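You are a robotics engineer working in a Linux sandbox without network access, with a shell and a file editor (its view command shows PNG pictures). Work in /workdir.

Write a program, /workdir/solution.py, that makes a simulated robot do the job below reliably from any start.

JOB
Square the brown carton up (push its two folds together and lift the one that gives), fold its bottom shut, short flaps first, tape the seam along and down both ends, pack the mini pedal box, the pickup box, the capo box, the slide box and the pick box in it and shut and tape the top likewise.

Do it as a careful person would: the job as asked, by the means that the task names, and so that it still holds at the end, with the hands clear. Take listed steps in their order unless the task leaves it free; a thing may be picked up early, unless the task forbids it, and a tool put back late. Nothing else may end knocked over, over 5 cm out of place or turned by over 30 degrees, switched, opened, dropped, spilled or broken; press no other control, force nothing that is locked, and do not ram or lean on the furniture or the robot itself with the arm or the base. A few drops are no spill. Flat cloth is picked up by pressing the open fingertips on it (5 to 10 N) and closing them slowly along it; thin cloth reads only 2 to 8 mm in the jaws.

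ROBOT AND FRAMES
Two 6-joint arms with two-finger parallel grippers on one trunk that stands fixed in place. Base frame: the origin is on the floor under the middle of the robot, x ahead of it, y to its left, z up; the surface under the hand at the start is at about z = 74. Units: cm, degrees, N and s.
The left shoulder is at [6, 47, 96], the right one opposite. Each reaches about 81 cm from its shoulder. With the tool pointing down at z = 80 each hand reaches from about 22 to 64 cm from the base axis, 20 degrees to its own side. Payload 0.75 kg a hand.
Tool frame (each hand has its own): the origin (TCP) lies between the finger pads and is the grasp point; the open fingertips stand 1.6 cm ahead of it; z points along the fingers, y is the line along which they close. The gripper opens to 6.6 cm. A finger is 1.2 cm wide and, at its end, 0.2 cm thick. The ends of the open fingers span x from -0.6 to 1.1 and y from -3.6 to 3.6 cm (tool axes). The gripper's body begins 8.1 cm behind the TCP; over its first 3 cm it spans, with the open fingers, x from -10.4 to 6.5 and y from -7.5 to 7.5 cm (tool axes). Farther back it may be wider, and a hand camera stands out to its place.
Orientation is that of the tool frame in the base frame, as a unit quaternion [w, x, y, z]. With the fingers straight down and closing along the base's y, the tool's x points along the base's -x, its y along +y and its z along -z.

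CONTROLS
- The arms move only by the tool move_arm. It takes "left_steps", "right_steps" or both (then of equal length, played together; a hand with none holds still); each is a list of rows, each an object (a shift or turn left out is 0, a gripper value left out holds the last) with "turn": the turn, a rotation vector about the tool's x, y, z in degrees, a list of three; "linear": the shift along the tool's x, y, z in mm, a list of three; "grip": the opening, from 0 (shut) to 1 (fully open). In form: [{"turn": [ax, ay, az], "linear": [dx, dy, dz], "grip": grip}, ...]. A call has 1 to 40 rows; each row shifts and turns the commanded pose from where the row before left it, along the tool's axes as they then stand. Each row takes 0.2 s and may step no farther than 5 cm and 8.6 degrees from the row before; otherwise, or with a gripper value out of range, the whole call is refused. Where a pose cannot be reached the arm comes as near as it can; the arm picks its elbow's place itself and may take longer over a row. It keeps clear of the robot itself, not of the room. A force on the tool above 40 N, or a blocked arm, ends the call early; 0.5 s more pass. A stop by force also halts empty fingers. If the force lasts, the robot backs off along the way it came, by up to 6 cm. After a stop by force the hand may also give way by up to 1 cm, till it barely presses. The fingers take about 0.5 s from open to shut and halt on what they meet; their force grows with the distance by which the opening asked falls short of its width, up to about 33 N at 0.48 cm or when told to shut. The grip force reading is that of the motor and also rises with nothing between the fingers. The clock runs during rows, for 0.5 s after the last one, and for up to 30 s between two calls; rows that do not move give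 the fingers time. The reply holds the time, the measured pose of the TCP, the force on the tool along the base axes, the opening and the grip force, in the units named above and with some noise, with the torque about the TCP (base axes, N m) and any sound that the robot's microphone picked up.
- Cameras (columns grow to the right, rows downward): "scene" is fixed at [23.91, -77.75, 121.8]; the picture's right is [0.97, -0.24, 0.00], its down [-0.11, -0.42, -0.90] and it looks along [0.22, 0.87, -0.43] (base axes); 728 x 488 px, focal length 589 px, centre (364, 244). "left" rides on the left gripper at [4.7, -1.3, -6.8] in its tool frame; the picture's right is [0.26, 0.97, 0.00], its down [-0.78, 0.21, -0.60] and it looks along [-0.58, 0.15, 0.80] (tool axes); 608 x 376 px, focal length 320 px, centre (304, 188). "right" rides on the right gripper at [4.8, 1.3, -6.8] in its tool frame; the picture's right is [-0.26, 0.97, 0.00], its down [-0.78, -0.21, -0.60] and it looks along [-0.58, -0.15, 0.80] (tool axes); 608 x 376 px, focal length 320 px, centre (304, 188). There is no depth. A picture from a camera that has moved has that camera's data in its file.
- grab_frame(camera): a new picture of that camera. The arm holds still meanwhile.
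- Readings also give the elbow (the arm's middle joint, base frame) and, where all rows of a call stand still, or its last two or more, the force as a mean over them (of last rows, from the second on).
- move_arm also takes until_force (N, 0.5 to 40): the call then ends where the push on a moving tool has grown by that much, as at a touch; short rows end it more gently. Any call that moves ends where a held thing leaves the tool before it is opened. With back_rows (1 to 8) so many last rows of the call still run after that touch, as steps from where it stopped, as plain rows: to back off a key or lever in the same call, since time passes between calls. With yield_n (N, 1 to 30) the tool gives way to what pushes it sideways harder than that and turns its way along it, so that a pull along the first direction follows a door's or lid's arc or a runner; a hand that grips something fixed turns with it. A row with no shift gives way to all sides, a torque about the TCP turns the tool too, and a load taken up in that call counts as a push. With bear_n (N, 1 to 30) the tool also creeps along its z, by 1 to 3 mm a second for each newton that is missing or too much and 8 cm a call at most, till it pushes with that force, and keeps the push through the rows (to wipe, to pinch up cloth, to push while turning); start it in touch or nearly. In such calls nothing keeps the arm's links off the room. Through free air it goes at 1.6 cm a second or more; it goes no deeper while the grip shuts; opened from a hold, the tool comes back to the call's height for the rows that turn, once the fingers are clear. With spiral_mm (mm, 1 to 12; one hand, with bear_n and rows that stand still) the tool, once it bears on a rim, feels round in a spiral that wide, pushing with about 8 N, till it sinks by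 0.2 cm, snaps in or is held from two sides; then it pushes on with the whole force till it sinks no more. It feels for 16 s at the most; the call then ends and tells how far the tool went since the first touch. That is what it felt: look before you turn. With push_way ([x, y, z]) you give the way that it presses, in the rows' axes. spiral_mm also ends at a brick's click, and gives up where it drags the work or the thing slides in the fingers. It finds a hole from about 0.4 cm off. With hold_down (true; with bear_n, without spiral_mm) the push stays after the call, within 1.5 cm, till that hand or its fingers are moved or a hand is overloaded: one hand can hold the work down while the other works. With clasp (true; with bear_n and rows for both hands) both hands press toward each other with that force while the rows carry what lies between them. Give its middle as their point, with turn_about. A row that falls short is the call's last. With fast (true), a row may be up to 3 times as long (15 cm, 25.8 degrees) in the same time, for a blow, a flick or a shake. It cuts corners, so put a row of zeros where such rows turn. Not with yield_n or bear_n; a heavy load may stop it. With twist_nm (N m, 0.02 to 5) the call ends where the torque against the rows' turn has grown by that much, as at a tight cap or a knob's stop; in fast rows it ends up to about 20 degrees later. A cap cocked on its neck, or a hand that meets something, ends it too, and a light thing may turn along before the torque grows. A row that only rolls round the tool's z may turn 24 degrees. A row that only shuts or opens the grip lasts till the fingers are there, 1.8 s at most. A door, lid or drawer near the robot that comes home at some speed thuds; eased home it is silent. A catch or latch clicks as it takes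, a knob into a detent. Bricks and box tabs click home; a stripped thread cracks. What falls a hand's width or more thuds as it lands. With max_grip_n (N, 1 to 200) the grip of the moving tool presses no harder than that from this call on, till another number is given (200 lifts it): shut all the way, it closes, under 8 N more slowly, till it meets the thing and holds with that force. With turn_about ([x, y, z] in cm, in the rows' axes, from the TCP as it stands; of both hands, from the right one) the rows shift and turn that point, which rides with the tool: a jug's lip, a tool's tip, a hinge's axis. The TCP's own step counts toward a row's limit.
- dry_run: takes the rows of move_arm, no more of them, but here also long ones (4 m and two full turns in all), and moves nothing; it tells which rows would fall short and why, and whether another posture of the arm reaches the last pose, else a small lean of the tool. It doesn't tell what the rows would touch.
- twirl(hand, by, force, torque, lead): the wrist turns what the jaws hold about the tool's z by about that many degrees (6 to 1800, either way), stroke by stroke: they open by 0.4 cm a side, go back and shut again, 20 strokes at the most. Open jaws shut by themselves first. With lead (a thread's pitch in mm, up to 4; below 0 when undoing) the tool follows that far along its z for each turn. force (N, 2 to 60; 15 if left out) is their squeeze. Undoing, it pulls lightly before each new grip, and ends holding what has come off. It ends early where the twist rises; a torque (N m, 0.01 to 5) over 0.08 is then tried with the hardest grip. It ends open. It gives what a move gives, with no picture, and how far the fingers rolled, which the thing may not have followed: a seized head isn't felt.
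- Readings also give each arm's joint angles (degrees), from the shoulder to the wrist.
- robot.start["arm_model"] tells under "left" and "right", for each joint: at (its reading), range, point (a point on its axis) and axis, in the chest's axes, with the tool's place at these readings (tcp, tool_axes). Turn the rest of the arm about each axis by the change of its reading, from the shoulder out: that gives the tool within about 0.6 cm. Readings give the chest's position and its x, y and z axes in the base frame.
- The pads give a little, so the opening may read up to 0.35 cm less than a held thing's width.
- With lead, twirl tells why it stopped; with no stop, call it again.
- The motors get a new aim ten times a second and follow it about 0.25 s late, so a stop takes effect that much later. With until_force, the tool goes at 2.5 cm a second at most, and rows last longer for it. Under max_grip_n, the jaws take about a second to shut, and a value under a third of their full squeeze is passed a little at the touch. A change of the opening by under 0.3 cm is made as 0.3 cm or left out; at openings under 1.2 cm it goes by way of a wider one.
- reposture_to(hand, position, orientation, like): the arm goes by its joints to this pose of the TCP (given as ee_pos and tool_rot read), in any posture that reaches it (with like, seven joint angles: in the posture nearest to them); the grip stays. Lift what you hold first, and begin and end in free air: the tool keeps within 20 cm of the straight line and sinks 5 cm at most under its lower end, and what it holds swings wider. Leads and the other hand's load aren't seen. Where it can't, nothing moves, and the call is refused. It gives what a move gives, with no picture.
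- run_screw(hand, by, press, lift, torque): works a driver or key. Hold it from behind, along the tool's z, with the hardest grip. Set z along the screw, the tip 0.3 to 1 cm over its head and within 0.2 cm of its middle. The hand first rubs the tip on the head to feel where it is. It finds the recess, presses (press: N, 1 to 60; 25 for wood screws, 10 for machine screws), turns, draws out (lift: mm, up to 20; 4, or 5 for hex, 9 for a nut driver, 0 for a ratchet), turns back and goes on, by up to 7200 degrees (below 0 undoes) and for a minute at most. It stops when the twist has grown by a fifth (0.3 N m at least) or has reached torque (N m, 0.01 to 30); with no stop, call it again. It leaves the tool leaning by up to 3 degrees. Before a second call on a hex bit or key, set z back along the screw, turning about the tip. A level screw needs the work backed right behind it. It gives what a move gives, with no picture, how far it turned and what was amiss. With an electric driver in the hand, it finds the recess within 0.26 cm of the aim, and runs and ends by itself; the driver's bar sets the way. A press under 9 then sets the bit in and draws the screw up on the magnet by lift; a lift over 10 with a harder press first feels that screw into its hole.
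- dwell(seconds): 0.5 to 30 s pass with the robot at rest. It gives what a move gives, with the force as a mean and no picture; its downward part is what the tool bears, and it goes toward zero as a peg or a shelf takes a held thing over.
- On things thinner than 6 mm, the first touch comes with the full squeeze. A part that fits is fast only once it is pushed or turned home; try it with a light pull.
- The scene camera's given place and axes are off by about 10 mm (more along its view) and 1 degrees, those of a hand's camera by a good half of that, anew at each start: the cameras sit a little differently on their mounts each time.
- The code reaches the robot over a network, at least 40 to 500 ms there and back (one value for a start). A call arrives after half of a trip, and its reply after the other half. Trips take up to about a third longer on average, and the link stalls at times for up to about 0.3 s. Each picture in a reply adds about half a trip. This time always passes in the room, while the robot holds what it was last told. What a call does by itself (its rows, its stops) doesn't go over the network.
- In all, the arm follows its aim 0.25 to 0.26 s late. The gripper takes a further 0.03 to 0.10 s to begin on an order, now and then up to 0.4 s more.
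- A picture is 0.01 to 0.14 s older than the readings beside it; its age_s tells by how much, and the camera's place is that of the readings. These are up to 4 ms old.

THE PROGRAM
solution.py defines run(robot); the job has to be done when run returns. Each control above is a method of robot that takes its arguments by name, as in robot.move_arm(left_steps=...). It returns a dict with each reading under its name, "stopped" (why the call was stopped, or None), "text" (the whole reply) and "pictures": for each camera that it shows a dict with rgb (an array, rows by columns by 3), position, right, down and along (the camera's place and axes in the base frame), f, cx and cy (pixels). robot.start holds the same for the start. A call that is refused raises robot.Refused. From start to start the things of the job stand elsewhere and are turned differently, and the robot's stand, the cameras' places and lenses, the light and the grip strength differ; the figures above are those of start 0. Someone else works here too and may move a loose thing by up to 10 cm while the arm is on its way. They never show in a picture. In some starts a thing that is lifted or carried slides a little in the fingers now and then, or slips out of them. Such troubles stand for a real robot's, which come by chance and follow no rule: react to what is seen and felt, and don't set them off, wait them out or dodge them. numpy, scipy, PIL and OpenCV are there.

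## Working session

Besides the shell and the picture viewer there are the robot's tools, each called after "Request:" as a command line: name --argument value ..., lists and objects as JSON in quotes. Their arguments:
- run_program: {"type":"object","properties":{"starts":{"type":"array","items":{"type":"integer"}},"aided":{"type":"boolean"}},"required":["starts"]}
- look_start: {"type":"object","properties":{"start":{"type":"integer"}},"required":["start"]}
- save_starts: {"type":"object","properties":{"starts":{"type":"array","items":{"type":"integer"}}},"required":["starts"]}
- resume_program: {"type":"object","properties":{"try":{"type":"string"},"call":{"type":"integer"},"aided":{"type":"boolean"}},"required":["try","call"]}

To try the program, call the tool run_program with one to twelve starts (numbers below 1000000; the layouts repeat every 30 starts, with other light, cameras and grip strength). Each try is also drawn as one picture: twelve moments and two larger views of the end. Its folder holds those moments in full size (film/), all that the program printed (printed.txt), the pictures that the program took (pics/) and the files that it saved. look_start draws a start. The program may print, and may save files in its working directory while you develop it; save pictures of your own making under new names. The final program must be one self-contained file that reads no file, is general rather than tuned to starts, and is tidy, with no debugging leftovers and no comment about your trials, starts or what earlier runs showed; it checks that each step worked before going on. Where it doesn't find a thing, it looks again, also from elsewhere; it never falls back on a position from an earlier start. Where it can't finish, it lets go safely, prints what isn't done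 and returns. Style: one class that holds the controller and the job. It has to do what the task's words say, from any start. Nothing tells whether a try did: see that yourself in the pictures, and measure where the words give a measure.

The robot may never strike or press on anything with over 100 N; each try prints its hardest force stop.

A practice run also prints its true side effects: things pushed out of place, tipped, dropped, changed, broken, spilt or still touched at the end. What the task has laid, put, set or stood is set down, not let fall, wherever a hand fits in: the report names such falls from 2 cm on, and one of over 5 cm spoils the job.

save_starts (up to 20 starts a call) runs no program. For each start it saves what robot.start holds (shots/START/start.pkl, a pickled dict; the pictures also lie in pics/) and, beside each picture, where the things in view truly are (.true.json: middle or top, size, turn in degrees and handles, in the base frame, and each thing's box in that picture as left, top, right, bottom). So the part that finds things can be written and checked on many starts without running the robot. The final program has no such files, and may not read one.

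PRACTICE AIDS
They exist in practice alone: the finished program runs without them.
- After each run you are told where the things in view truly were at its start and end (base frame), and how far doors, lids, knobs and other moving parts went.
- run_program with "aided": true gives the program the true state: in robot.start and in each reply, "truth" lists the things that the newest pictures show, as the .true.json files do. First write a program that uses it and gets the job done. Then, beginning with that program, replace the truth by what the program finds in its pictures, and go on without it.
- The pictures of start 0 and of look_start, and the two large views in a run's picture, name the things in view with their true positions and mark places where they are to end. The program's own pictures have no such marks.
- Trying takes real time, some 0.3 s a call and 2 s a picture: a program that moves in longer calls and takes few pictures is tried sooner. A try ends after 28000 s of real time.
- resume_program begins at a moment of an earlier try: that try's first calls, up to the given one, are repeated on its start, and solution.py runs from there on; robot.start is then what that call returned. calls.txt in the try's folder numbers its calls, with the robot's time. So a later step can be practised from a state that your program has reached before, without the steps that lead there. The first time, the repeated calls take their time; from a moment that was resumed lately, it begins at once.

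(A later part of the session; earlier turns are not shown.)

```bash
cd /workdir && cat src/e_look.py src/f_square.py
```

```text
    # ------------------------------------------------------------ looking

    def calibrate(self):
        """Surveys the table, and finds the errors of the arms' readings from what the pictures have in common."""
        shots = []
        for pair in SURVEY:
            self.travel({hand: vec(*q) for hand, q in zip(HANDS, pair)}, rest=1)
            shots += [self.picture(hand) for hand in HANDS]
        found = [features(shot) for shot in shots]
        for rough, blur in ((True, 20), (False, 2)):
            errors, points, counts = adjust_bundle(shots, self.errors, *feature_tracks(shots, found, rough), blur)
            for hand in HANDS:
                self.aim[hand] = self.aim[hand] + (errors[hand] - self.errors[hand])[:6]
            self.errors = errors
            for shot in shots:
                self.place_shot(shot)
        return shots, points

    def survey(self):
        """Finds everything on the table."""
        shots, points = self.calibrate()
        x, yaw = grid(np.arange(15, 34, 0.25), np.arange(-2, 2.1, 0.5))
        y, _ = grid(np.arange(-100, -45, 0.25), np.arange(-2, 2.1, 0.5))
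        self.table = SimpleNamespace(near=table_edge(shots, stand(x, -15, TABLE, yaw)[:, 0], 90)[0],
                                     right=table_edge(shots, stand(45, y, TABLE, 90 + _)[:, 0], 36)[1])
        self.leaflet = find_leaflet(shots, points)
        self.gun = stand(42, -55, GUN_MIDDLE, 0)
        self.look_at_gun(shots)
        for name, kind in BOXES.items():
            self.boxes[name] = shift(45, 20, TRAY_FLOOR + kind.size[2] / 2)
        self.carton = lying_carton(stand(38, -16, TABLE, -90), 2)
        self.tray = find_tray(shots, shift(48, 20, TABLE))
        for name in BOXES:
            self.look_at_box(name, shots)
        self.carton = self.search('the carton', partial(self.find_carton, reach=24, swing=32), self.carton.frame, shots)

    def look_at(self, place, hands, span=40, slants=(25, 40), faces=None, unlike=()):
        """Pictures of a place, from poses near to where the hands are.

        `faces` gives for each hand the normal of a face that it is to see; `unlike` are pictures not to take again.
        """
        moves = {}
        for hand in hands:
            def pose(bearing, slant, roll, reach, mount=self.mount[hand]):
                camera = shift(*place) @ lean(bearing, slant) @ turn('z', roll) @ turn('x', -7) @ shift(0, 0, -reach)
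                return camera @ invert(mount)

            choices = grid(range(0, 360, 20), slants, range(0, 360, 30), (span, 1.2 * span))
            tools = pose(*choices)
            eyes = origin(tools @ self.mount[hand])
            cost = norm(inverse(hand, tools) - self.aim[hand]) / 200 + choices[3] / span
            cost += sum(np.maximum(1 - norm(eyes - origin(shot.camera)) / 20, 0) for shot in unlike)
            cost += 2 * (1 - unit(eyes - place) @ faces[hand]) if faces else 0
            moves[hand] = Move(pose, choices, (), OPEN, cost)
        poses = self.plan('look', moves)
        self.travel({hand: poses[hand]()[0] for hand in hands}, dict.fromkeys(hands, OPEN), rest=1)
        return [self.picture(hand) for hand in hands]

    def search(self, what, find, guess, shots=(), first=HANDS, **view):
        """What `find` makes of the pictures at hand, or of new ones: of a guessed place, and then of the whole table."""
        found = find(shots) if shots else None
        shots, free = [], [hand for hand in HANDS if hand != self.holder]
        looks = [(origin(guess), [hand for hand in first if hand in free])] + [
            (place, [hand]) for place in (origin(guess), vec(38, -18, TABLE), vec(42, 12, TABLE), vec(42, -50, TABLE)) for hand in free]
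        for place, hands in looks:
            if found is not None:
                break
            with suppress(NoRoom):
                shots = shots + self.look_at(place, hands, unlike=shots, **view)
                found = find(shots)
        if found is None:
            raise Trouble(f'{what} is not to be found')
        return found

    def carton_guesses(self, reach, swing):
        """What may have become of the carton, the likeliest first, with how far to search about each."""
        carton = self.carton
        yield carton, reach, swing
        shut = 90 in (carton.lower[0], carton.upper[0])
        if lying(carton) and not shut:
            for shear in (2, 30, 60, 90):
                yield lying_carton(ground_of(carton), shear), reach, swing
        x, y, _ = origin(carton.frame)
        ends = dict(upper=[0] * 4, lower=[90] * 4) if shut and not self.packed else dict(upper=carton.upper, lower=carton.lower)
        yield new_carton(stand(x, y, ON_BOTTOM if shut else ON_FLAPS, 0), **ends), 20, 90
        yield changed(lying_carton(stand(x, y, TABLE, -90), 90), **ends), 20, 90
        if shut and not self.packed:
            yield new_carton(stand(x, y, ON_FLAPS, -30), upper=[90] * 4), 20, 90

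    def find_carton(self, shots, reach=12, swing=24):
        around = self.around('carton', *self.packed)
        for guess, *extent in self.carton_guesses(reach, swing):
            carton = fit_carton(shots, guess, around, *extent)
            self.note('carton', carton, shots)
            if likeness(shots, carton_solid(carton), around) > 0.2:
                return carton
        return None

    def look_at_carton(self):
        self.place_carton(self.search('the carton', self.find_carton, self.carton.frame))

    def place_carton(self, carton):
        """Takes note of the carton's new state; the packed boxes have gone along with it."""
        for name in self.packed:
            self.boxes[name] = carton.frame @ invert(self.carton.frame) @ self.boxes[name]
        self.carton = carton

    def check_carton(self, shots):
        """Sees that pictures from close by agree with the carton's place, unless a good look has already settled that doubt."""
        if self.doubted is not None and norm(origin(self.doubted) - origin(self.carton.frame)) < 0.7:
            return
        shots, around = [halved(shot) for shot in shots], self.around('carton')
        pivot = origin(ground_of(self.carton) if lying(self.carton) else self.carton.frame)
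        steps = [vec(0, 0, 0)] + likely_shifts(shots, carton_solid(self.carton), around, pivot, 11, 8)
        found = [fit_walls(shots, self.carton, around, step) for step in steps]
        borne, shown = np.array([agreement(shots, carton_solid(carton), around) for carton in found]).T
        away = np.array([norm(origin(carton.frame) - origin(self.carton.frame)) > 1.3 for carton in found])
        self.note('check', borne, shown, away * 1)
        if shown[0] > 150 and (borne * ~away).max() < max(0.1 * shown[0], 0.7 * (borne * away).max()):
            self.doubted = self.carton.frame
            raise Trouble('the carton seems to have moved')

    def look_at_tape(self):
        """Sees whether the tape runs up one end, along the seam and down the other end."""
        shots, self.taped = [], False
        for _ in range(3):
            end, up = self.carton.frame[:3, 0], vec(0, 0, 1)
            shots += self.look_at(origin(self.carton.frame) + 3 * up, HANDS, slants=(30, 42, 54), unlike=shots,
                                  faces={'left': unit(up - end), 'right': unit(up + end)})
            self.place_carton(self.search('the carton', self.find_carton, self.carton.frame, shots))
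            cells = taped_cells(shots, self.carton)
            self.note('cells', ''.join('. #'[int(cell) + 1] for cell in cells) + '|')
            if cells.all():
                break
        self.taped = cells.min() >= 0 and cells[:2].any() and cells[-2:].any()
        self.carton = self.with_flaps((0, 2), 90 if (cells[2:-2] > 0).sum() > 3 else 53)

    def look_at_gun(self, shots=()):
        def find(shots):
            return find_gun(shots, self.gun, 45, self.around('gun', 'handle'))

        self.gun = self.search('the tape gun', find, self.gun, shots, ('right',), span=36, slants=(10, 25))
        self.note('gun')

    def look_at_held_gun(self):
        """Shows the gun to the left camera, to find how it sits in the fingers."""
        def show(x, y, z, bearing, pitch):
            return stand(x, y, z, bearing) @ turn('y', pitch) @ invert(self.gun_in_hand)

        choices = grid((38, 44), (-30, -38), (103, 110), (0, 20, 40), (10, 30))
        show = self.plan('show the tape gun', {'right': Move(show, choices, (), 2.2, choices[2] / 20 - choices[1] / 40)})['right']
        self.travel({'right': show()[0]}, rest=1)
        gun, shots = self.tool('right') @ self.gun_in_hand, [self.picture('right')]
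        for _ in range(3):
            shots += self.look_at(origin(gun @ shift(4)), ('left',), 32, (25, 40, 55), {'left': gun[:3, :3] @ vec(0, 0.6, 0.8)}, shots)
            grip = find_grip(shots, self.tool('right'))
            if grip is not None:
                self.gun_in_hand = invert(grip)
                self.carry(self.load.names, moved(self.gun_in_hand, GUN_HEAD + GUN_HANDLE), self.load.put_back)
                self.note('grip', shots)
                return
        raise Trouble('the tape gun does not sit well in the fingers')

    def find_box(self, shots, name, reach):
        """A box within reach of where it was: on the tray, on the table or in the carton."""
        around, height = self.around(name, 'tray'), BOXES[name].size[2] / 2
        frame = find_box(shots, name, self.boxes[name], reach, around)
        if frame is None and reach:
            frame = find_box(shots, name, shift(0, 0, TRAY_FLOOR + height - self.boxes[name][2, 3]) @ self.boxes[name], reach, around)
        if frame is None:
            return None
        drop = np.arange(0, frame[2, 3] + 1 - TABLE, 0.02)
        under = self.around(name, *[other for other in BOXES if name not in self.packed or other not in self.packed])
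        floor = frame[2, 3] + 0.6 - drop[np.argmax(distance(origin(shift(0, 0, 0.6 - drop) @ frame), under) < 0)]
        return fit_level(shots, box_solid(name), shift(0, 0, floor + height - frame[2, 3]) @ frame, around)

    def look_at_box(self, name, shots=()):
        first = ('left' if self.boxes[name][1, 3] > -8 else 'right',)
        self.boxes[name] = self.search(f'the {name}', partial(self.find_box, name=name, reach=55), self.boxes[name],
                                       shots, first, span=34, slants=(0, 12, 25))
        self.note('box', name)

    # ------------------------------------------------------------ squaring the carton up

    @staticmethod
    def stop_pose(ground, bearing, slant, roll, gap=0, up=0):
        """The left hand with its shut fingertips on the table, as a stop for the left fold."""
        tips = lean(bearing, slant) @ turn('z', roll)
        corners = apply(tips, TIP_CORNERS)
        return ground @ shift(-HALF_LENGTH - gap - corners[..., 0].max(-1), 0, up - corners[..., 2].min(-1)) @ tips @ TIPS

    def squaring_place(self):
        """Where the flat carton is to lie, so that the left hand finds room between it and the boxes."""
        yaw = np.clip(yaw_of(ground_of(self.carton)), -94, -84)

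        def stop(x, y, bearing, roll, gap):
            return self.stop_pose(stand(x, y, TABLE, yaw), bearing, 42, roll, gap)

        x, y, bearing, _ = choices = grid(range(27, 44, 2), np.arange(-31, -7, 1.5), (-14, 0, 14), (-90, 90))
        room = self.room_for(stand(x, y, TABLE, yaw), outline([block(shift(8, 0, 1), 38, 26, 0)]), 'carton', 'gun', 'handle')
        cost = np.hypot(x - 38, y + 11) / 20 + (bearing / 35) ** 2 + np.maximum(2 - room[:, None], 0)
        move = Move(stop, choices, (vec(1.5),), 0, cost)
        found = self.plan('square the carton up', {'left': move}, skip=('carton', 'table'), mind_other=False)['left']
        return stand(found.args[0][0], found.args[1][0], TABLE, yaw)

    def make_room(self):
        """Drags the gun aside if it is in the way of the flat carton, or of the right hand at its fold."""
        goal, flat = self.squaring_place(), carton_solid(lying_carton(np.eye(4), 2))
        swept = moved(glide(ground_of(self.carton), goal, ramp(0.2, 1)), flat) + moved(goal, [block(shift(29, 0, 3), 8, 8, 6)])
        guns = shift(0, -np.arange(0, 25.0))[:, None] @ self.gun
        room = distance(apply(guns, outline(GUN_HEAD + GUN_HANDLE)), swept).min((1, 2))
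        away = np.argmax(np.minimum(room, 2.5) - np.arange(len(room)) / 1000)
        if away > 1:
            self.drag_gun(guns[away, 0])

    def slide_carton(self, goal, at=10, loops=2, radius=2):
        """Presses two fingertips on the flat carton and draws it over the table."""
        start = ground_of(self.carton)

        def press(bearing, slant, roll, share, up):
            swirl = shift(radius * sin(360 * loops * share), radius * (cos(360 * loops * share) - 1) / 2)
            tips = glide(start, goal, share) @ swirl @ shift(at, 0, 1.2 + 0.6 * sin(slant) + up)
            return tips @ lean(bearing, slant) @ turn('z', roll) @ TIPS

        _, slant, _ = choices = grid(range(0, 360, 30), (0, 7), (0, 180))
        move = Move(press, choices, (vec(0, 0, 0.5, 1, 1), vec(6, 0, 0, 0, 6)), OPEN, slant / 40)
        (hand, press), = self.plan('slide the carton', *[{hand: move} for hand in HANDS], skip=('carton',), touch=('table',)).items()
        self.park(OTHER[hand])
        self.begin({hand: press}, OPEN, 0, 6)
        self.follow({hand: press(0, vec(1, 0.2))})
        self.follow({hand: press(ramp(0, 1, count=32), 0.2)}, rest=1, bear_n=8)
        self.note('slid')
        self.follow({hand: press(1, 6)}, step=2.5, free=True)
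        self.carton = lying_carton(goal, 2)

    def lies_well(self):
        off = step_between(ground_of(self.carton), self.squaring_place())
        return self.carton.shear >= 12 or norm(off[:2]) < 2.2 and abs(off[5]) < 4

    def plan_squaring(self, ground, first):
        """The left hand as a stop, and the right one with the edge of its outer finger at the right fold."""
        opening = 5.5

        def lifter(aside, roll, shear, gap=0, up=0):
            edge = shift(HALF_LENGTH + 2 * HALF_WIDTH * cos(shear) + gap, aside, CARD + 2 * HALF_WIDTH * sin(shear) + up)
            return ground @ edge @ lean(180, 16) @ shift(-opening / 2) @ turn('z', roll) @ TIPS

        bearing, slant, roll = stops = grid(range(-21, 36, 7), (40, 44), np.r_[-114:-65:6, 66:115:6])
        corners = apply(lean(bearing, slant) @ turn('z', roll), TIP_CORNERS)[:, 0]
        lead = corners[np.arange(len(corners)), corners[..., 0].argmax(-1), 2] - corners[..., 2].min(-1)
        lifters, shears = grid((-1, 0, 1), (-90, 90)), vec(first, first, 50, 82, 82, 105, 135)
        course = vec(1.5, 1, -0.6, 0, 3, 12, 14), vec(6, 0, 0, 0, 6, 12, 16)
        moves = {'left': Move(partial(self.stop_pose, ground), stops, course, 0,
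                              np.abs(bearing) / 40 - slant / 20 + 8 * np.abs(lead - 0.45)[:, None]),
                 'right': Move(lifter, lifters, (shears, np.r_[1, [0] * 6], np.r_[6, [0] * 6]), opening, np.abs(lifters[0]) / 4)}
        poses = self.plan('square the carton up', moves, touch=('table', 'carton'), carton=carton_solid(lying_carton(ground, shears)))
        self.travel({'left': poses['left'](1.5, 6)[0], 'right': poses['right'](first, 1.5, 6)[0]}, {'left': 0, 'right': opening}, rest=1)
        self.check_carton([self.picture(hand) for hand in HANDS])
        return poses['left'], poses['right']

    def open_folds(self, ground, stop, lifter, level):
        """Pushes the two folds together and lifts the right one, and tells whether the carton gave.

        It gives only to the very edges of the fingertips, set level with its creases; so the right
        hand first feels for the table.
        """
        def edge(hand, pose, *place):
            return origin(invert(ground) @ self.tool(hand) @ invert(pose[0]) @ ground @ shift(*place))

        def fold():
            return edge('right', lifter(0), HALF_LENGTH + 2 * HALF_WIDTH, 0, CARD)

        def span():
            return norm(fold() - edge('left', stop(0, 0), -HALF_LENGTH, 0, CARD))

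        flat = CARD + 2 * HALF_WIDTH * sin(2)
        self.follow({'left': stop(vec(1.5, 1.1), vec(1.8, 0.8)), 'right': lifter(2, vec(1.5, 1.1), vec(1, 0))}, rest=1, free=True)
        self.follow({'left': stop(0.7, -0.4), 'right': lifter(2, 1.1, -flat - 0.4)}, step=0.3, rest=1)
        up = level = level + np.clip(fold()[2], -0.3, 0.3)
        for left, right, above in ((0.7, vec(1.1, 1, 0.7), vec(0.6, 0.2, 0)), (0.1, 0.2, 0)):
            self.follow({'left': stop(left, -0.4), 'right': lifter(2, right, up + above)}, step=0.25, rest=1)
            up -= fold()[2] - flat - level
        self.follow({'left': stop(-0.6, -0.4), 'right': lifter(2, -0.6, up)}, step=0.3, rest=1)
        shut, shears = span(), ramp(2, 29, count=8)
        self.note('squeezed', level, up, shut, self.reading['right_finger_force'])
        # Till it gives, the carton tilts as a whole, and its fold swings wider than an opening wall would.
        gaps = np.sqrt(38 ** 2 - (2 * HALF_WIDTH * sin(shears)) ** 2) - 2 * HALF_LENGTH - 2 * HALF_WIDTH * cos(shears) - 0.6
        self.follow({'right': lifter(shears, gaps, up)}, step=0.8, rest=1)
        for gap in gaps[-1] - np.arange(0.5, 3.1, 0.5):
            self.follow({'right': lifter(29, gap, up)}, step=0.3, rest=1)
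            push = self.reading['right_finger_force']
            self.note('squeezed', gap, span(), push)
            if span() < shut - 0.65 - push / 30:
                return True
            if push > 10:
                break
        self.follow({'right': lifter(shears[::-1], np.r_[gaps[:0:-1], 1], up)}, step=1.5)
        self.follow({'left': stop(vec(1, 1), vec(0.3, 6)), 'right': lifter(2, vec(1, 1), vec(1, 6))}, step=2.5, free=True)
        return False

    def raise_walls(self, level):
        """Opens the carton, and carries its right fold so far over that the walls stay upright."""
        ground, first = ground_of(self.carton), self.carton.shear
        stop, lifter = self.plan_squaring(ground, first)
        if first >= 12:
            self.follow({'left': stop(vec(1.5, 1, -0.3), vec(1.5, -0.3, -0.3)), 'right': lifter(first, vec(1.5, 1, -0.3), -0.6)})
        elif self.open_folds(ground, stop, lifter, level):
            first = 33
        else:
            return
        self.follow({'left': stop(-0.2, -0.3), 'right': lifter(ramp(first, 80, count=14), 0, -0.4)})
        self.follow({'right': lifter(80, 0, -0.4)}, rest=10, bear_n=8, hold_down=True)
        self.note('upright', self.reading['right_finger_force'])
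        self.follow({'left': stop(vec(1, 3, 12, 14), vec(0.5, 6, 12, 16))}, step=2.5, free=True)
        self.note('left gone')
        self.follow({'right': lifter(ramp(80, 137, count=12), 0, -0.4)}, bear_n=8, hold_down=True)
        self.note('over')
        self.wait(10)
        self.follow({'right': lifter(ramp(137, 84, count=12), 0, -0.4)}, step=1.5, bear_n=6)
        self.note('back')
        self.follow({'right': lifter(84, vec(0.8, 2, 3), vec(0.5, 2, 8))}, step=2, free=True)
        self.carton = lying_carton(ground, 82)

    def square_up(self):
        if self.lies_well():
            self.raise_walls(next(self.levels))
        else:
            self.make_room()
            self.slide_carton(self.squaring_place())
```

```bash
cd /workdir && cat src/g_carton.py src/h_tape.py
```

```text
    # ------------------------------------------------------------ standing it up and closing it

    def room_for(self, frames, points, *skip):
        """How far a thing, given by points in its frame, keeps from the rest along each of its paths."""
        return distance(apply(frames, points), self.around('table', *skip)).min((-1, -2))

    def footing(self, frames, flaps=0):
        """How well the carton stands along each of these paths, with its upper flaps at an angle."""
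        shape = new_carton(np.eye(4), upper=[flaps] * 4, lower=[90 * (frames[0, 0, 2, 3] < ON_FLAPS - 4)] * 4)
        corners = apply(frames, outline([block(np.eye(4), 23, 17, 0)], 30))
        return np.minimum(self.room_for(frames, outline(carton_solid(shape), 6), 'carton', *self.packed) - 1,
                          corners[..., 0].min((1, 2)) - self.table[0] + 3)

    @staticmethod
    def handiness(frames):
        """How well the left hand reaches the flaps of the carton at each of these places."""
        return (73.5 - norm((origin(frames) - SHOULDER['left'])[:, -1, :2])) / 2

    def taping_room(self, frames):
        """The room for the right arm and the gun along the seam of the carton at each of these places."""
        gun_in_hand = invert(gun_grip(GUN_DROOP))
        tools, head = seam_tools(frames[:, -1:], gun_in_hand, *SEAM), outline(moved(gun_in_hand, GUN_HEAD), 6)
        return np.minimum.reduce([slack('right', tools), distance(apply(tools, head), PLATFORM).min((1, 2)) + 1.5,
                                  self.room_for(tools, head, 'carton', 'platform', 'gun', 'handle', *self.packed)])

    def best_place(self, paths, wish, margins, cost=0.0):
        """Which of the carton's paths best keeps the margins and ends near the wished x, y and yaw."""
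        x, y, yaw = paths[:, -1, 0, 3], paths[:, -1, 1, 3], yaw_of(paths[:, -1])
        cost, best = np.ravel(cost) + np.hypot(x - wish[0], (y - wish[1]) / 1.5) + np.abs(yaw - wish[2]) / 5, (-np.inf,)
        for batch in np.array_split(np.argsort(cost), 30):
            if 15 - cost[batch[0]] > best[0]:
                room = np.minimum.reduce([margin(paths[batch]) for margin in (self.footing, *margins)])
                best = max(best, *zip(10 * np.minimum(room, 1.5) - cost[batch], batch))
        return best[1]

    def choose_place(self, height, wish, *margins):
        x, y, yaw = grid(range(-9, 9), np.arange(-13.5, 8, 1.5), range(-30, 16, 5))
        places = stand(wish[0] + x, wish[1] + y, height, wish[2] + yaw)
        return places[self.best_place(places, wish, margins), 0]

    def closing_place(self, height):
        """Where both hands reach the flaps, and the gun has room along the seam."""
        return self.choose_place(height, TAPING, self.taping_room, self.handiness)

    def stand_up(self, goal):
        """Takes the lying carton by its uppermost near flap, and stands it on its other end."""
        start, carton = self.carton.frame, self.carton
        heading, points = yaw_of(start), outline(carton_solid(changed(carton, frame=np.eye(4))))

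        def carried(half_turns, lift, share):
            tilt, moving = 90 * np.clip(1.1 - share / 0.6, 0, 1), np.clip((share - 0.1) / 0.8, 0, 1)
            height = (goal[2, 3] - TABLE) * cos(tilt) + (start[2, 3] - TABLE) * sin(tilt)
            x, y = (start[k, 3] + (goal[k, 3] - start[k, 3]) * moving for k in (0, 1))
            yaw = heading + (yaw_of(goal) + 180 * half_turns - heading) * np.clip((share - 0.2) / 0.7, 0, 1)
            return stand(x, y, TABLE + height + lift * np.minimum(1, 10 * np.minimum(share, 1 - share)), yaw) @ turn('x', tilt)

        def pinch(half_turns, lift, along, skew, pitch, roll, share, back=0):
            flap = flap_frame(changed(carton, frame=carried(half_turns, lift, share)), 2, -pitch * np.clip(1 - 4 * share, 0, 1))
            return flap @ shift(along, 0, FLAP - 2.3) @ turn('y', 180 + skew) @ turn('z', roll) @ shift(0, 0, -back)

        choices = grid((-1, 0, 1), (3, 10), (-5, 0, 5), range(-50, 51, 20), (0, 7, 14), (0, 180))
        half_turns, lift, along, skew, pitch, _ = choices
        shares = np.linspace(0, 1, 11)
        tight = np.clip(1.5 - self.room_for(carried(half_turns, lift, shares[1:-1]), points, 'carton'), 0, 9)[:, None]
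        cost = 2 * tight + lift / 30 + np.abs(along) / 8 + np.abs(skew) / 100 + pitch / 14 + np.abs(half_turns) / 5
        move = Move(pinch, choices, (np.r_[0, shares, 1], np.r_[7, 0 * shares, 7]), 4, cost)
        self.park('left')
        pinch = self.plan('stand the carton up', {'right': move}, skip=('carton',))['right']
        self.begin({'right': pinch}, 4, 0, 7)
        self.take_hold('right', pinch(0), CARD, 'the flap')
        self.follow({'right': pinch(np.linspace(0, 1, 41))}, step=1.8, rest=2)
        self.note('stood', self.width('right'))
        self.grip(right=4)
        self.follow({'right': pinch(1, 8)}, step=2, free=True)
        self.carton = changed(carton, frame=goal)

    @staticmethod
    def clasp_moves(way, place, tilts, rolls):
        """Both hands' ways to clasp the carton's ends at a place on them, and to take it along a way.

        The way gives the carton's frames for shares of it. Only fingertips that meet the card
        squarely hold on it, so the hands tilt as little as they can.
        """
        def clasp(end, first, last, roll, share, gap=0, up=0):
            tilt = first + (last - first) * share
            tips = shift(0, *place) @ turn('z', end) @ shift(HALF_LENGTH + CARD + 0.6 * sin(tilt) + gap)
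            return shift(0, 0, up) @ way(share) @ tips @ lean(180, 90 - tilt) @ turn('z', roll * cos(end)) @ TIPS

        first, last, _ = choices = grid(tilts, tilts, rolls)
        shares = np.linspace(0, 1, 13)
        course = np.r_[0, shares, 1], np.r_[2.5, 0 * shares, 2.5], np.r_[5, 0 * shares, 5]
        cost = (first + last) / 100 + 2 * (np.maximum(first, last) > 5)
        return {hand: Move(partial(clasp, end), choices, course, 5.8, cost) for hand, end in zip(HANDS, (180, 0))}

    def clasp_carton(self, purpose, way, moves, force):
        def squeezed(shares):
            return {hand: pressing(hand, tools, tools @ invert(TIPS), push * way(shares)[..., :3, 0])
                    for (hand, tools), push in zip(at(poses, shares).items(), (force, -force))}

        poses = self.plan(purpose, moves, skip=('carton', *self.packed))
        self.begin(poses, 5.8, 0, 2.5, 5)
        self.follow(at(poses, 0, vec(2.5, 0.5)), step=1.5)
        self.follow(squeezed(vec(0)), step=0.5, rest=1)
        self.note('clasped')
        self.follow(squeezed(np.linspace(0, 0.5, 16)), step=1.5)
        self.note('half')
        self.follow(squeezed(np.linspace(0.5, 1, 16)), step=1.5, rest=1)
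        self.note('carried')
        self.follow(at(poses, 1, vec(0.5, 2.5, 2.5), vec(0, 0, 5)), free=True)

    def shunt_carton(self, wish, *margins):
        """Slides the standing carton toward a wished place.

        Slanting fingertips slip sideways on card; so it goes lengthwise, turns on the spot and goes lengthwise again.
        """
        start = self.carton.frame

        def way(first, turned, second, share):
            a, b, c = (np.clip(3 * share - k, 0, 1) for k in range(3))
            return start @ shift(first * a) @ turn('z', turned * b) @ shift(second * c)

        first, _, second = choices = grid(range(-10, 11, 2), range(-72, 73, 4), range(-10, 11, 2))
        best = self.best_place(way(*choices, vec(1, 1.5, 2, 3) / 3), wish, margins, (np.abs(first) + np.abs(second)) / 6)
        way = partial(way, *[column[best, 0] for column in choices])
        self.clasp_carton('move the carton', way, self.clasp_moves(way, (0, 2.5), (0, 3, 25, 35, 45, 55, 62), (0, 180)), 7)
        self.place_carton(changed(self.carton, frame=way(1.0)))

    def tip_over(self):
        """Lays the carton on its far wall."""
        start = self.carton.frame

        def way(ground, share):
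            tilt = np.interp(share, (0.1, 0.9), (0, 90))
            height = (ON_FLAPS - TABLE) * cos(tilt) + (HALF_WIDTH + CARD) * sin(tilt) + np.interp(share, (0, 0.1, 0.9, 1), (0, 2, 2, 0))
            return glide(start @ shift(0, 0, TABLE - start[2, 3]), ground, tilt / 90) @ shift(0, 0, height) @ turn('x', -tilt)

        def moves(ground):
            return self.clasp_moves(partial(way, ground), (-4, 0), (0, 3), range(-60, 1, 15))

        ground = max(stand(38, vec(-14, -17, -20, -23), TABLE, -90),
                     key=lambda ground: self.weigh(moves(ground), skip=('carton',)).score + ground[1, 3] / 20)
        self.clasp_carton('tip the carton over', partial(way, ground), moves(ground), 10)
        self.carton = changed(lying_carton(ground, 90), lower=[90] * 4)

    def flap_tip(self, k, angle, reach, out, up, along=0):
        """A level frame where fingertips meet an upper flap's outer face, with x toward that face.

        While the flap is steep, they meet its edge with their tapered sides.
        """
        carton = changed(self.carton, shear=90)
        tip = origin(flap_frame(carton, k, angle) @ shift(along * (1 - k // 2 * 2), -0.4, reach))
        early = (FLAP - reach) * np.maximum(0.3 * cos(angle) - sin(angle), 0)
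        return stand(tip[..., 0], tip[..., 1], tip[..., 2] + up, yaw_of(wall_frame(carton, k)) + 90) @ shift(-early - out)

    def with_flaps(self, walls, angles):
        """The carton with some of its upper flaps at an angle, or going through several."""
        return changed(self.carton, upper=[angles if k in walls else a for k, a in enumerate(self.carton.upper)])

    def fold_short_flaps(self):
        """Pushes both short flaps in together, and so far down that they come to rest about level."""
        first = min(self.carton.upper[1::2])

        def push(k, tilt, slant, more, roll, angle, out=0, up=0):
            tip = self.flap_tip(k, angle, np.interp(angle, (60, 120, 150), (6, 4.5, 3.5)), out, up)
            return tip @ turn('x', tilt) @ lean(0, slant + more * np.interp(angle, (90, 135), (1, 0))) @ turn('z', roll) @ TIPS

        tilt, slant, more, roll = choices = grid((-18, -9, 0, 9, 18), (3, 8, 13, 17, 22), (0, 18), (-90, 0, 90, 180))
        # Leaning farther, the finger's tapered side would meet the crease.
        cost = 9 * (slant > np.select([roll == 0, roll == 180], [22, 17], 13)) + np.abs(tilt) / 40 + slant / 60
        course = np.maximum(vec(0, 0, 0, 50, 95, 142), first), vec(2.5, 2.5, 0, 0, 0, 0), vec(6, 0, 0, 0, 0, 0)
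        moves = {hand: Move(partial(push, k), choices, course, 0, cost) for hand, k in zip(HANDS, (3, 1))}
        poses = self.plan('fold the short flaps', moves, touch=('carton',), skip=self.packed,
                          carton=carton_solid(self.with_flaps((1, 3), course[0])))
        self.begin(poses, 0, first, 2.5, 6)
        self.follow(at(poses, first, vec(2.5, 0)), step=1.5)
        self.follow(at(poses, ramp(first, 165, count=20)), step=1)
        self.wait(10)
        self.note('shorts')
        self.follow(at(poses, ramp(165, 60, count=7)), step=1.5)
        self.follow(at(poses, 60, 2, 6), step=2.5, free=True)
        self.carton = changed(self.with_flaps((1, 3), 84), shear=90)

    def fold_long_flaps(self):
        """Pushes both long flaps shut together, and holds them till their creases have set."""
        first = min(self.carton.upper[::2])

        def push(k, along, bearing, slant, roll, angle, out=0, up=0):
            return self.flap_tip(k, angle, 6.2, out, up, along) @ lean(bearing, slant) @ turn('z', roll) @ TIPS

        bearing, slant, roll = choices = grid(range(-140, 141, 20), (12, 22, 32, 44, 54), (-90, 0, 90, 180))
        course = np.maximum(vec(0, 0, 0, 45, 90), first), vec(1.2, 1.2, 0, 0, 0), vec(5, 0, 0, 0, 0)
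        cost = np.abs(bearing) / 300 + np.maximum(15 - slant * cos(bearing), 0) / 15 + (roll % 180) / 300
        variants = [{hand: Move(partial(push, k, along), choices, course, 0, cost - along / 40) for hand, k in zip(HANDS, (2, 0))}
                    for along in (0, -4, -7.5)]
        poses = self.plan('fold the long flaps', *variants, touch=('carton',), skip=self.packed,
                          carton=carton_solid(self.with_flaps((0, 2), course[0])))
        self.begin(poses, 0, first, 1.2, 5)
        self.follow(at(poses, first, vec(1.2, 0)), step=1.5)
        # The long flaps wedge on the corners of the short ones, which give way only slowly.
        for angle in range(int(first) + 15, 66, 8):
            self.follow(at(poses, angle), step=0.8, rest=1)
            for _ in range(5):
                if sum(self.behind(hand) for hand in HANDS) < 2.4:
                    break
                self.wait(2)
            self.note('half', angle)
        self.follow(at(poses, ramp(66, 106)), step=1)
        self.wait(10)
        self.note('bent')
        self.follow(at(poses, ramp(106, 35)), step=1.5)
        self.follow(at(poses, 35, 1, 5), step=2.5, free=True)
        self.carton = self.with_flaps((0, 2), 53)

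    # ------------------------------------------------------------ the tape gun

    def drag_gun(self, goal):
        """Takes the gun by its handle and draws it over the table."""
        def take(slant, skew, roll, share, back=0):
            way = origin(goal) - origin(self.gun)
            gun = shift(share * way[0], share * way[1]) @ self.gun
            return gun @ gun_grip(slant, skew) @ turn('z', roll) @ shift(0, 0, -back)

        slant, skew, _ = choices = grid((0, 10), (-10, 0, 10), (0, 180))
        move = Move(take, choices, (vec(0, 0, 1, 1), vec(8, 0, 0, 8)), 5.4, np.abs(skew) / 8)
        take = self.plan('move the tape gun', {'right': move}, skip=('gun', 'handle'), touch=('table',))['right']
        self.grasp_handle(take)
        self.follow({'right': take(1)}, rest=1)
        self.grip(right=5.4)
        self.gun = take(1)[0] @ turn('z', -take.args[2][0]) @ invert(gun_grip(take.args[0][0]))
        self.follow({'right': take(1, 8)}, step=2.5, free=True)

    def grasp_handle(self, take):
        self.travel({'right': take(0, 8)[0]}, {'right': 5.4}, rest=1)
        self.check_gun([self.picture('right')])
        self.take_hold('right', take(0), 2.15, 'the handle')

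    def plan_tilt(self, gun, purpose):
        """The right hand's way to the gun's handle, and on with it till the gun hangs against the hand."""
        def take(slant, skew, share, back=0, up=0):
            skewed = gun @ gun_grip(0, skew) @ invert(gun_grip(0))
            tilted = skewed @ shift(15.2, 0, -2.9) @ turn('y', 40 * share) @ shift(-15.2, 0, 2.9)
            return shift(0, 0, up) @ tilted @ gun_grip(slant + (GUN_DROOP - slant) * share) @ shift(0, 0, -back)

        slant, skew = choices = grid((0, 8, 16, 24), range(-15, 16, 5))
        course = vec(0, 0, 0.5, 1, 1), vec(8, 0, 0, 0, 0), vec(0, 0, 0, 0, 8)
        load, self.load['right'] = self.load['right'], None
        try:
            move = Move(take, choices, course, 5.4, np.abs(skew) / 12 - slant / 60)
            return self.plan(purpose, {'right': move}, skip=('gun', 'handle'), touch=('table',))['right']
        finally:
            self.load['right'] = load

    def lift_gun(self):
        take = self.plan_tilt(self.gun, 'take the tape gun')
        self.grasp_handle(take)
        self.follow({'right': take(ramp(0, 1.05, count=8))}, step=1.5, rest=2, max_grip_n=12)
        self.follow({'right': take(1.05)}, rest=4, max_grip_n=200)
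        self.follow({'right': take(1, 0, 8)}, step=1.5, rest=1, free=True)
        self.gun = None
        self.hold_gun(gun_grip(GUN_DROOP))

    def hold_gun(self, grip):
        self.gun_in_hand = invert(grip)
        self.load['right'] = outline(moved(self.gun_in_hand, GUN_HEAD + GUN_HANDLE), 5)

    def lay_gun_down(self, goal):
        """Sets the gun's head on the table, and lowers the handle, which turns in the fingers."""
        take = self.plan_tilt(goal, 'lay the tape gun down')
        self.travel({'right': take(1, 0, 8)[0]})
        self.follow({'right': take(ramp(1, 0, count=8))}, step=1, rest=2)
        self.note('laid')
        self.load['right'], self.gun = None, goal
        self.grip(right=5.4)
        self.follow({'right': take(0, 8)}, step=2, free=True)

    def gun_tools(self, *course):
        return seam_tools(self.carton.frame, self.gun_in_hand, *course)

    def tape_seam(self):
        """Tapes up one end, along the seam and down the other end, while the left hand holds the carton."""
        top, end = self.carton.frame @ shift(0, 0, HINGE_HEIGHT[0] + CARD / 2), HALF_LENGTH + CARD + ROLLER_RADIUS
        shut = carton_solid(changed(self.carton, upper=[90] * 4))

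        def hold(along, aside, bearing, slant, roll, up, back=0):
            return top @ shift(along, aside, up) @ lean(bearing, slant) @ shift(0, 0, -back) @ turn('z', roll) @ TIPS

        def roll_along(*course):
            return Move(lambda _, *course: self.gun_tools(*course)[None], grid((0,)), course, 2.2)

        choices = grid((-7, -5, -3), (0,), (-30, -15, 0, 15), (25, 35, 45, 55), (0, 180))
        first = {'left': Move(hold, choices, (vec(8, 4, 0, 0, 0, 7), vec(0, 0, 0, 0, 0, 8)), OPEN,
                              np.abs(choices[0] + 3) / 8 + np.abs(choices[2]) / 40),
                 'right': roll_along(vec(20, 20, end + 2, end + 2, 5, 5), vec(0, 0, -5, 3, 3, 3), vec(*[100] * 4, 92, 92))}
        choices = grid((-7, -4, 0, 4), (6.5,), range(-135, -29, 15), (35, 45, 55, 62), (0, 180))
        second = {'left': Move(hold, choices, (vec(4, 0, 0, 0, 0, 0), vec(6, 0, 0, 0, 0, 0)), 4, np.abs(choices[0]) / 8),
                  'right': roll_along(vec(5, 5, -4, -end, -end - 2.5, -end - 5), vec(3, 3, 3, 3.5, -4.5, 0), vec(92, 92, 65, 35, 30, 65))}
        hold, brace = (self.plan(purpose, moves, touch=('carton',), skip=('platform',), carton=shut)['left']
                       for purpose, moves in (('hold the flaps shut', first), ('hold the carton', second)))

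        def roll(*points, step=0.8):
            along, above, pitch, on, down = [ramp(*values, count=3) for values in zip(*points)]
            tools = self.gun_tools(along, above, pitch)
            forces = origin(turn('z', yaw_of(top)) @ shift(-on, 0, -down))
            self.follow({'right': pressing('right', tools, tools @ self.gun_in_hand @ ROLLER, forces)}, step=step, swing=4)
            self.note('roll', points[-1], 'read', roller(), 'aim', origin(invert(top) @ self.aimed('right') @ self.gun_in_hand @ ROLLER))

        def roller():
            return origin(invert(top) @ self.tool('right') @ self.gun_in_hand @ ROLLER)

        self.travel({'left': hold(8)[0], 'right': self.gun_tools(20, 0, 100)}, {'left': OPEN}, rest=1)
        self.check_carton([self.picture('left')])
        self.follow({'left': hold(vec(5, 1))}, step=0.8)
        self.follow({'left': pressing('left', hold(0.5), hold(0.5) @ invert(TIPS), vec(0, 0, -15))}, step=0.7, rest=1, openings={'left': 4.5})
        self.carton = changed(self.carton, upper=[90] * 4)
        self.note('held')
        roll((end + 3, -5.5, 102, 0, 0), (end, -5.5, 102, 0, 0), step=1.5)
        roll((end, -5.5, 102, 8, 0), (end, -1, 102, 8, -2))
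        wall = roller()[0]
        for above in np.arange(0, 3.6, 0.5):
            roll((end, above, 102, 7, -2))
            if roller()[0] < wall - 1:
                break
        high = roller()[2]
        roll((end - 2, high, 102, 0, 4), (end - 2.5, high, 100, 1, 7))
        roll((end - 2.5, high, 100, 1, 7), (5, high, 92, 2, 7))
        self.follow({'left': hold(vec(2, 7), vec(0, 8))}, step=1.5, free=True)
        self.travel({'left': brace(4, 6)[0]}, {'left': 4})
        self.follow({'left': join(brace(vec(3, 0.6)), pressing('left', brace(0.4), brace(0.4) @ invert(TIPS), vec(0, 0, -12)))}, step=1, rest=1)
        roll((5, high, 92, 2, 7), (-4, high, 65, 2, 7))
        roll((-4, high, 65, 2, 7), (-end + 3, high, 38, 1, 7))
        roll((-end + 3, high, 38, 1, 7), (-end + 0.5, high - 0.2, 36, 2, 6), (-end - 0.6, 0.6, 34, 1, 3), (-end - 0.8, -1.4, 33, 0, 1))
        roll((-end, -1.4, 32, -10, 1))
        roll((-end, -1.4, 32, -10, 2), (-end, -3.5, 31, -10, 2))
        roll((-end, -3.5, 31, -10, 2), (-end, -5.5, 30, -10, 2))
        roll((-end, -5.5, 30, -9, 2), (-end - 0.5, -5.5, 48, -3, 0), (-end - 4, -5.5, 62, 0, 0))
        roll((-end - 4, -5.5, 62, 0, 0), (-end - 6, -2, 65, 0, 0), (-end - 6, 6, 65, 0, 0), step=1.2)
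        self.follow({'left': brace(vec(2, 4), vec(0, 6))}, step=2, free=True)
```

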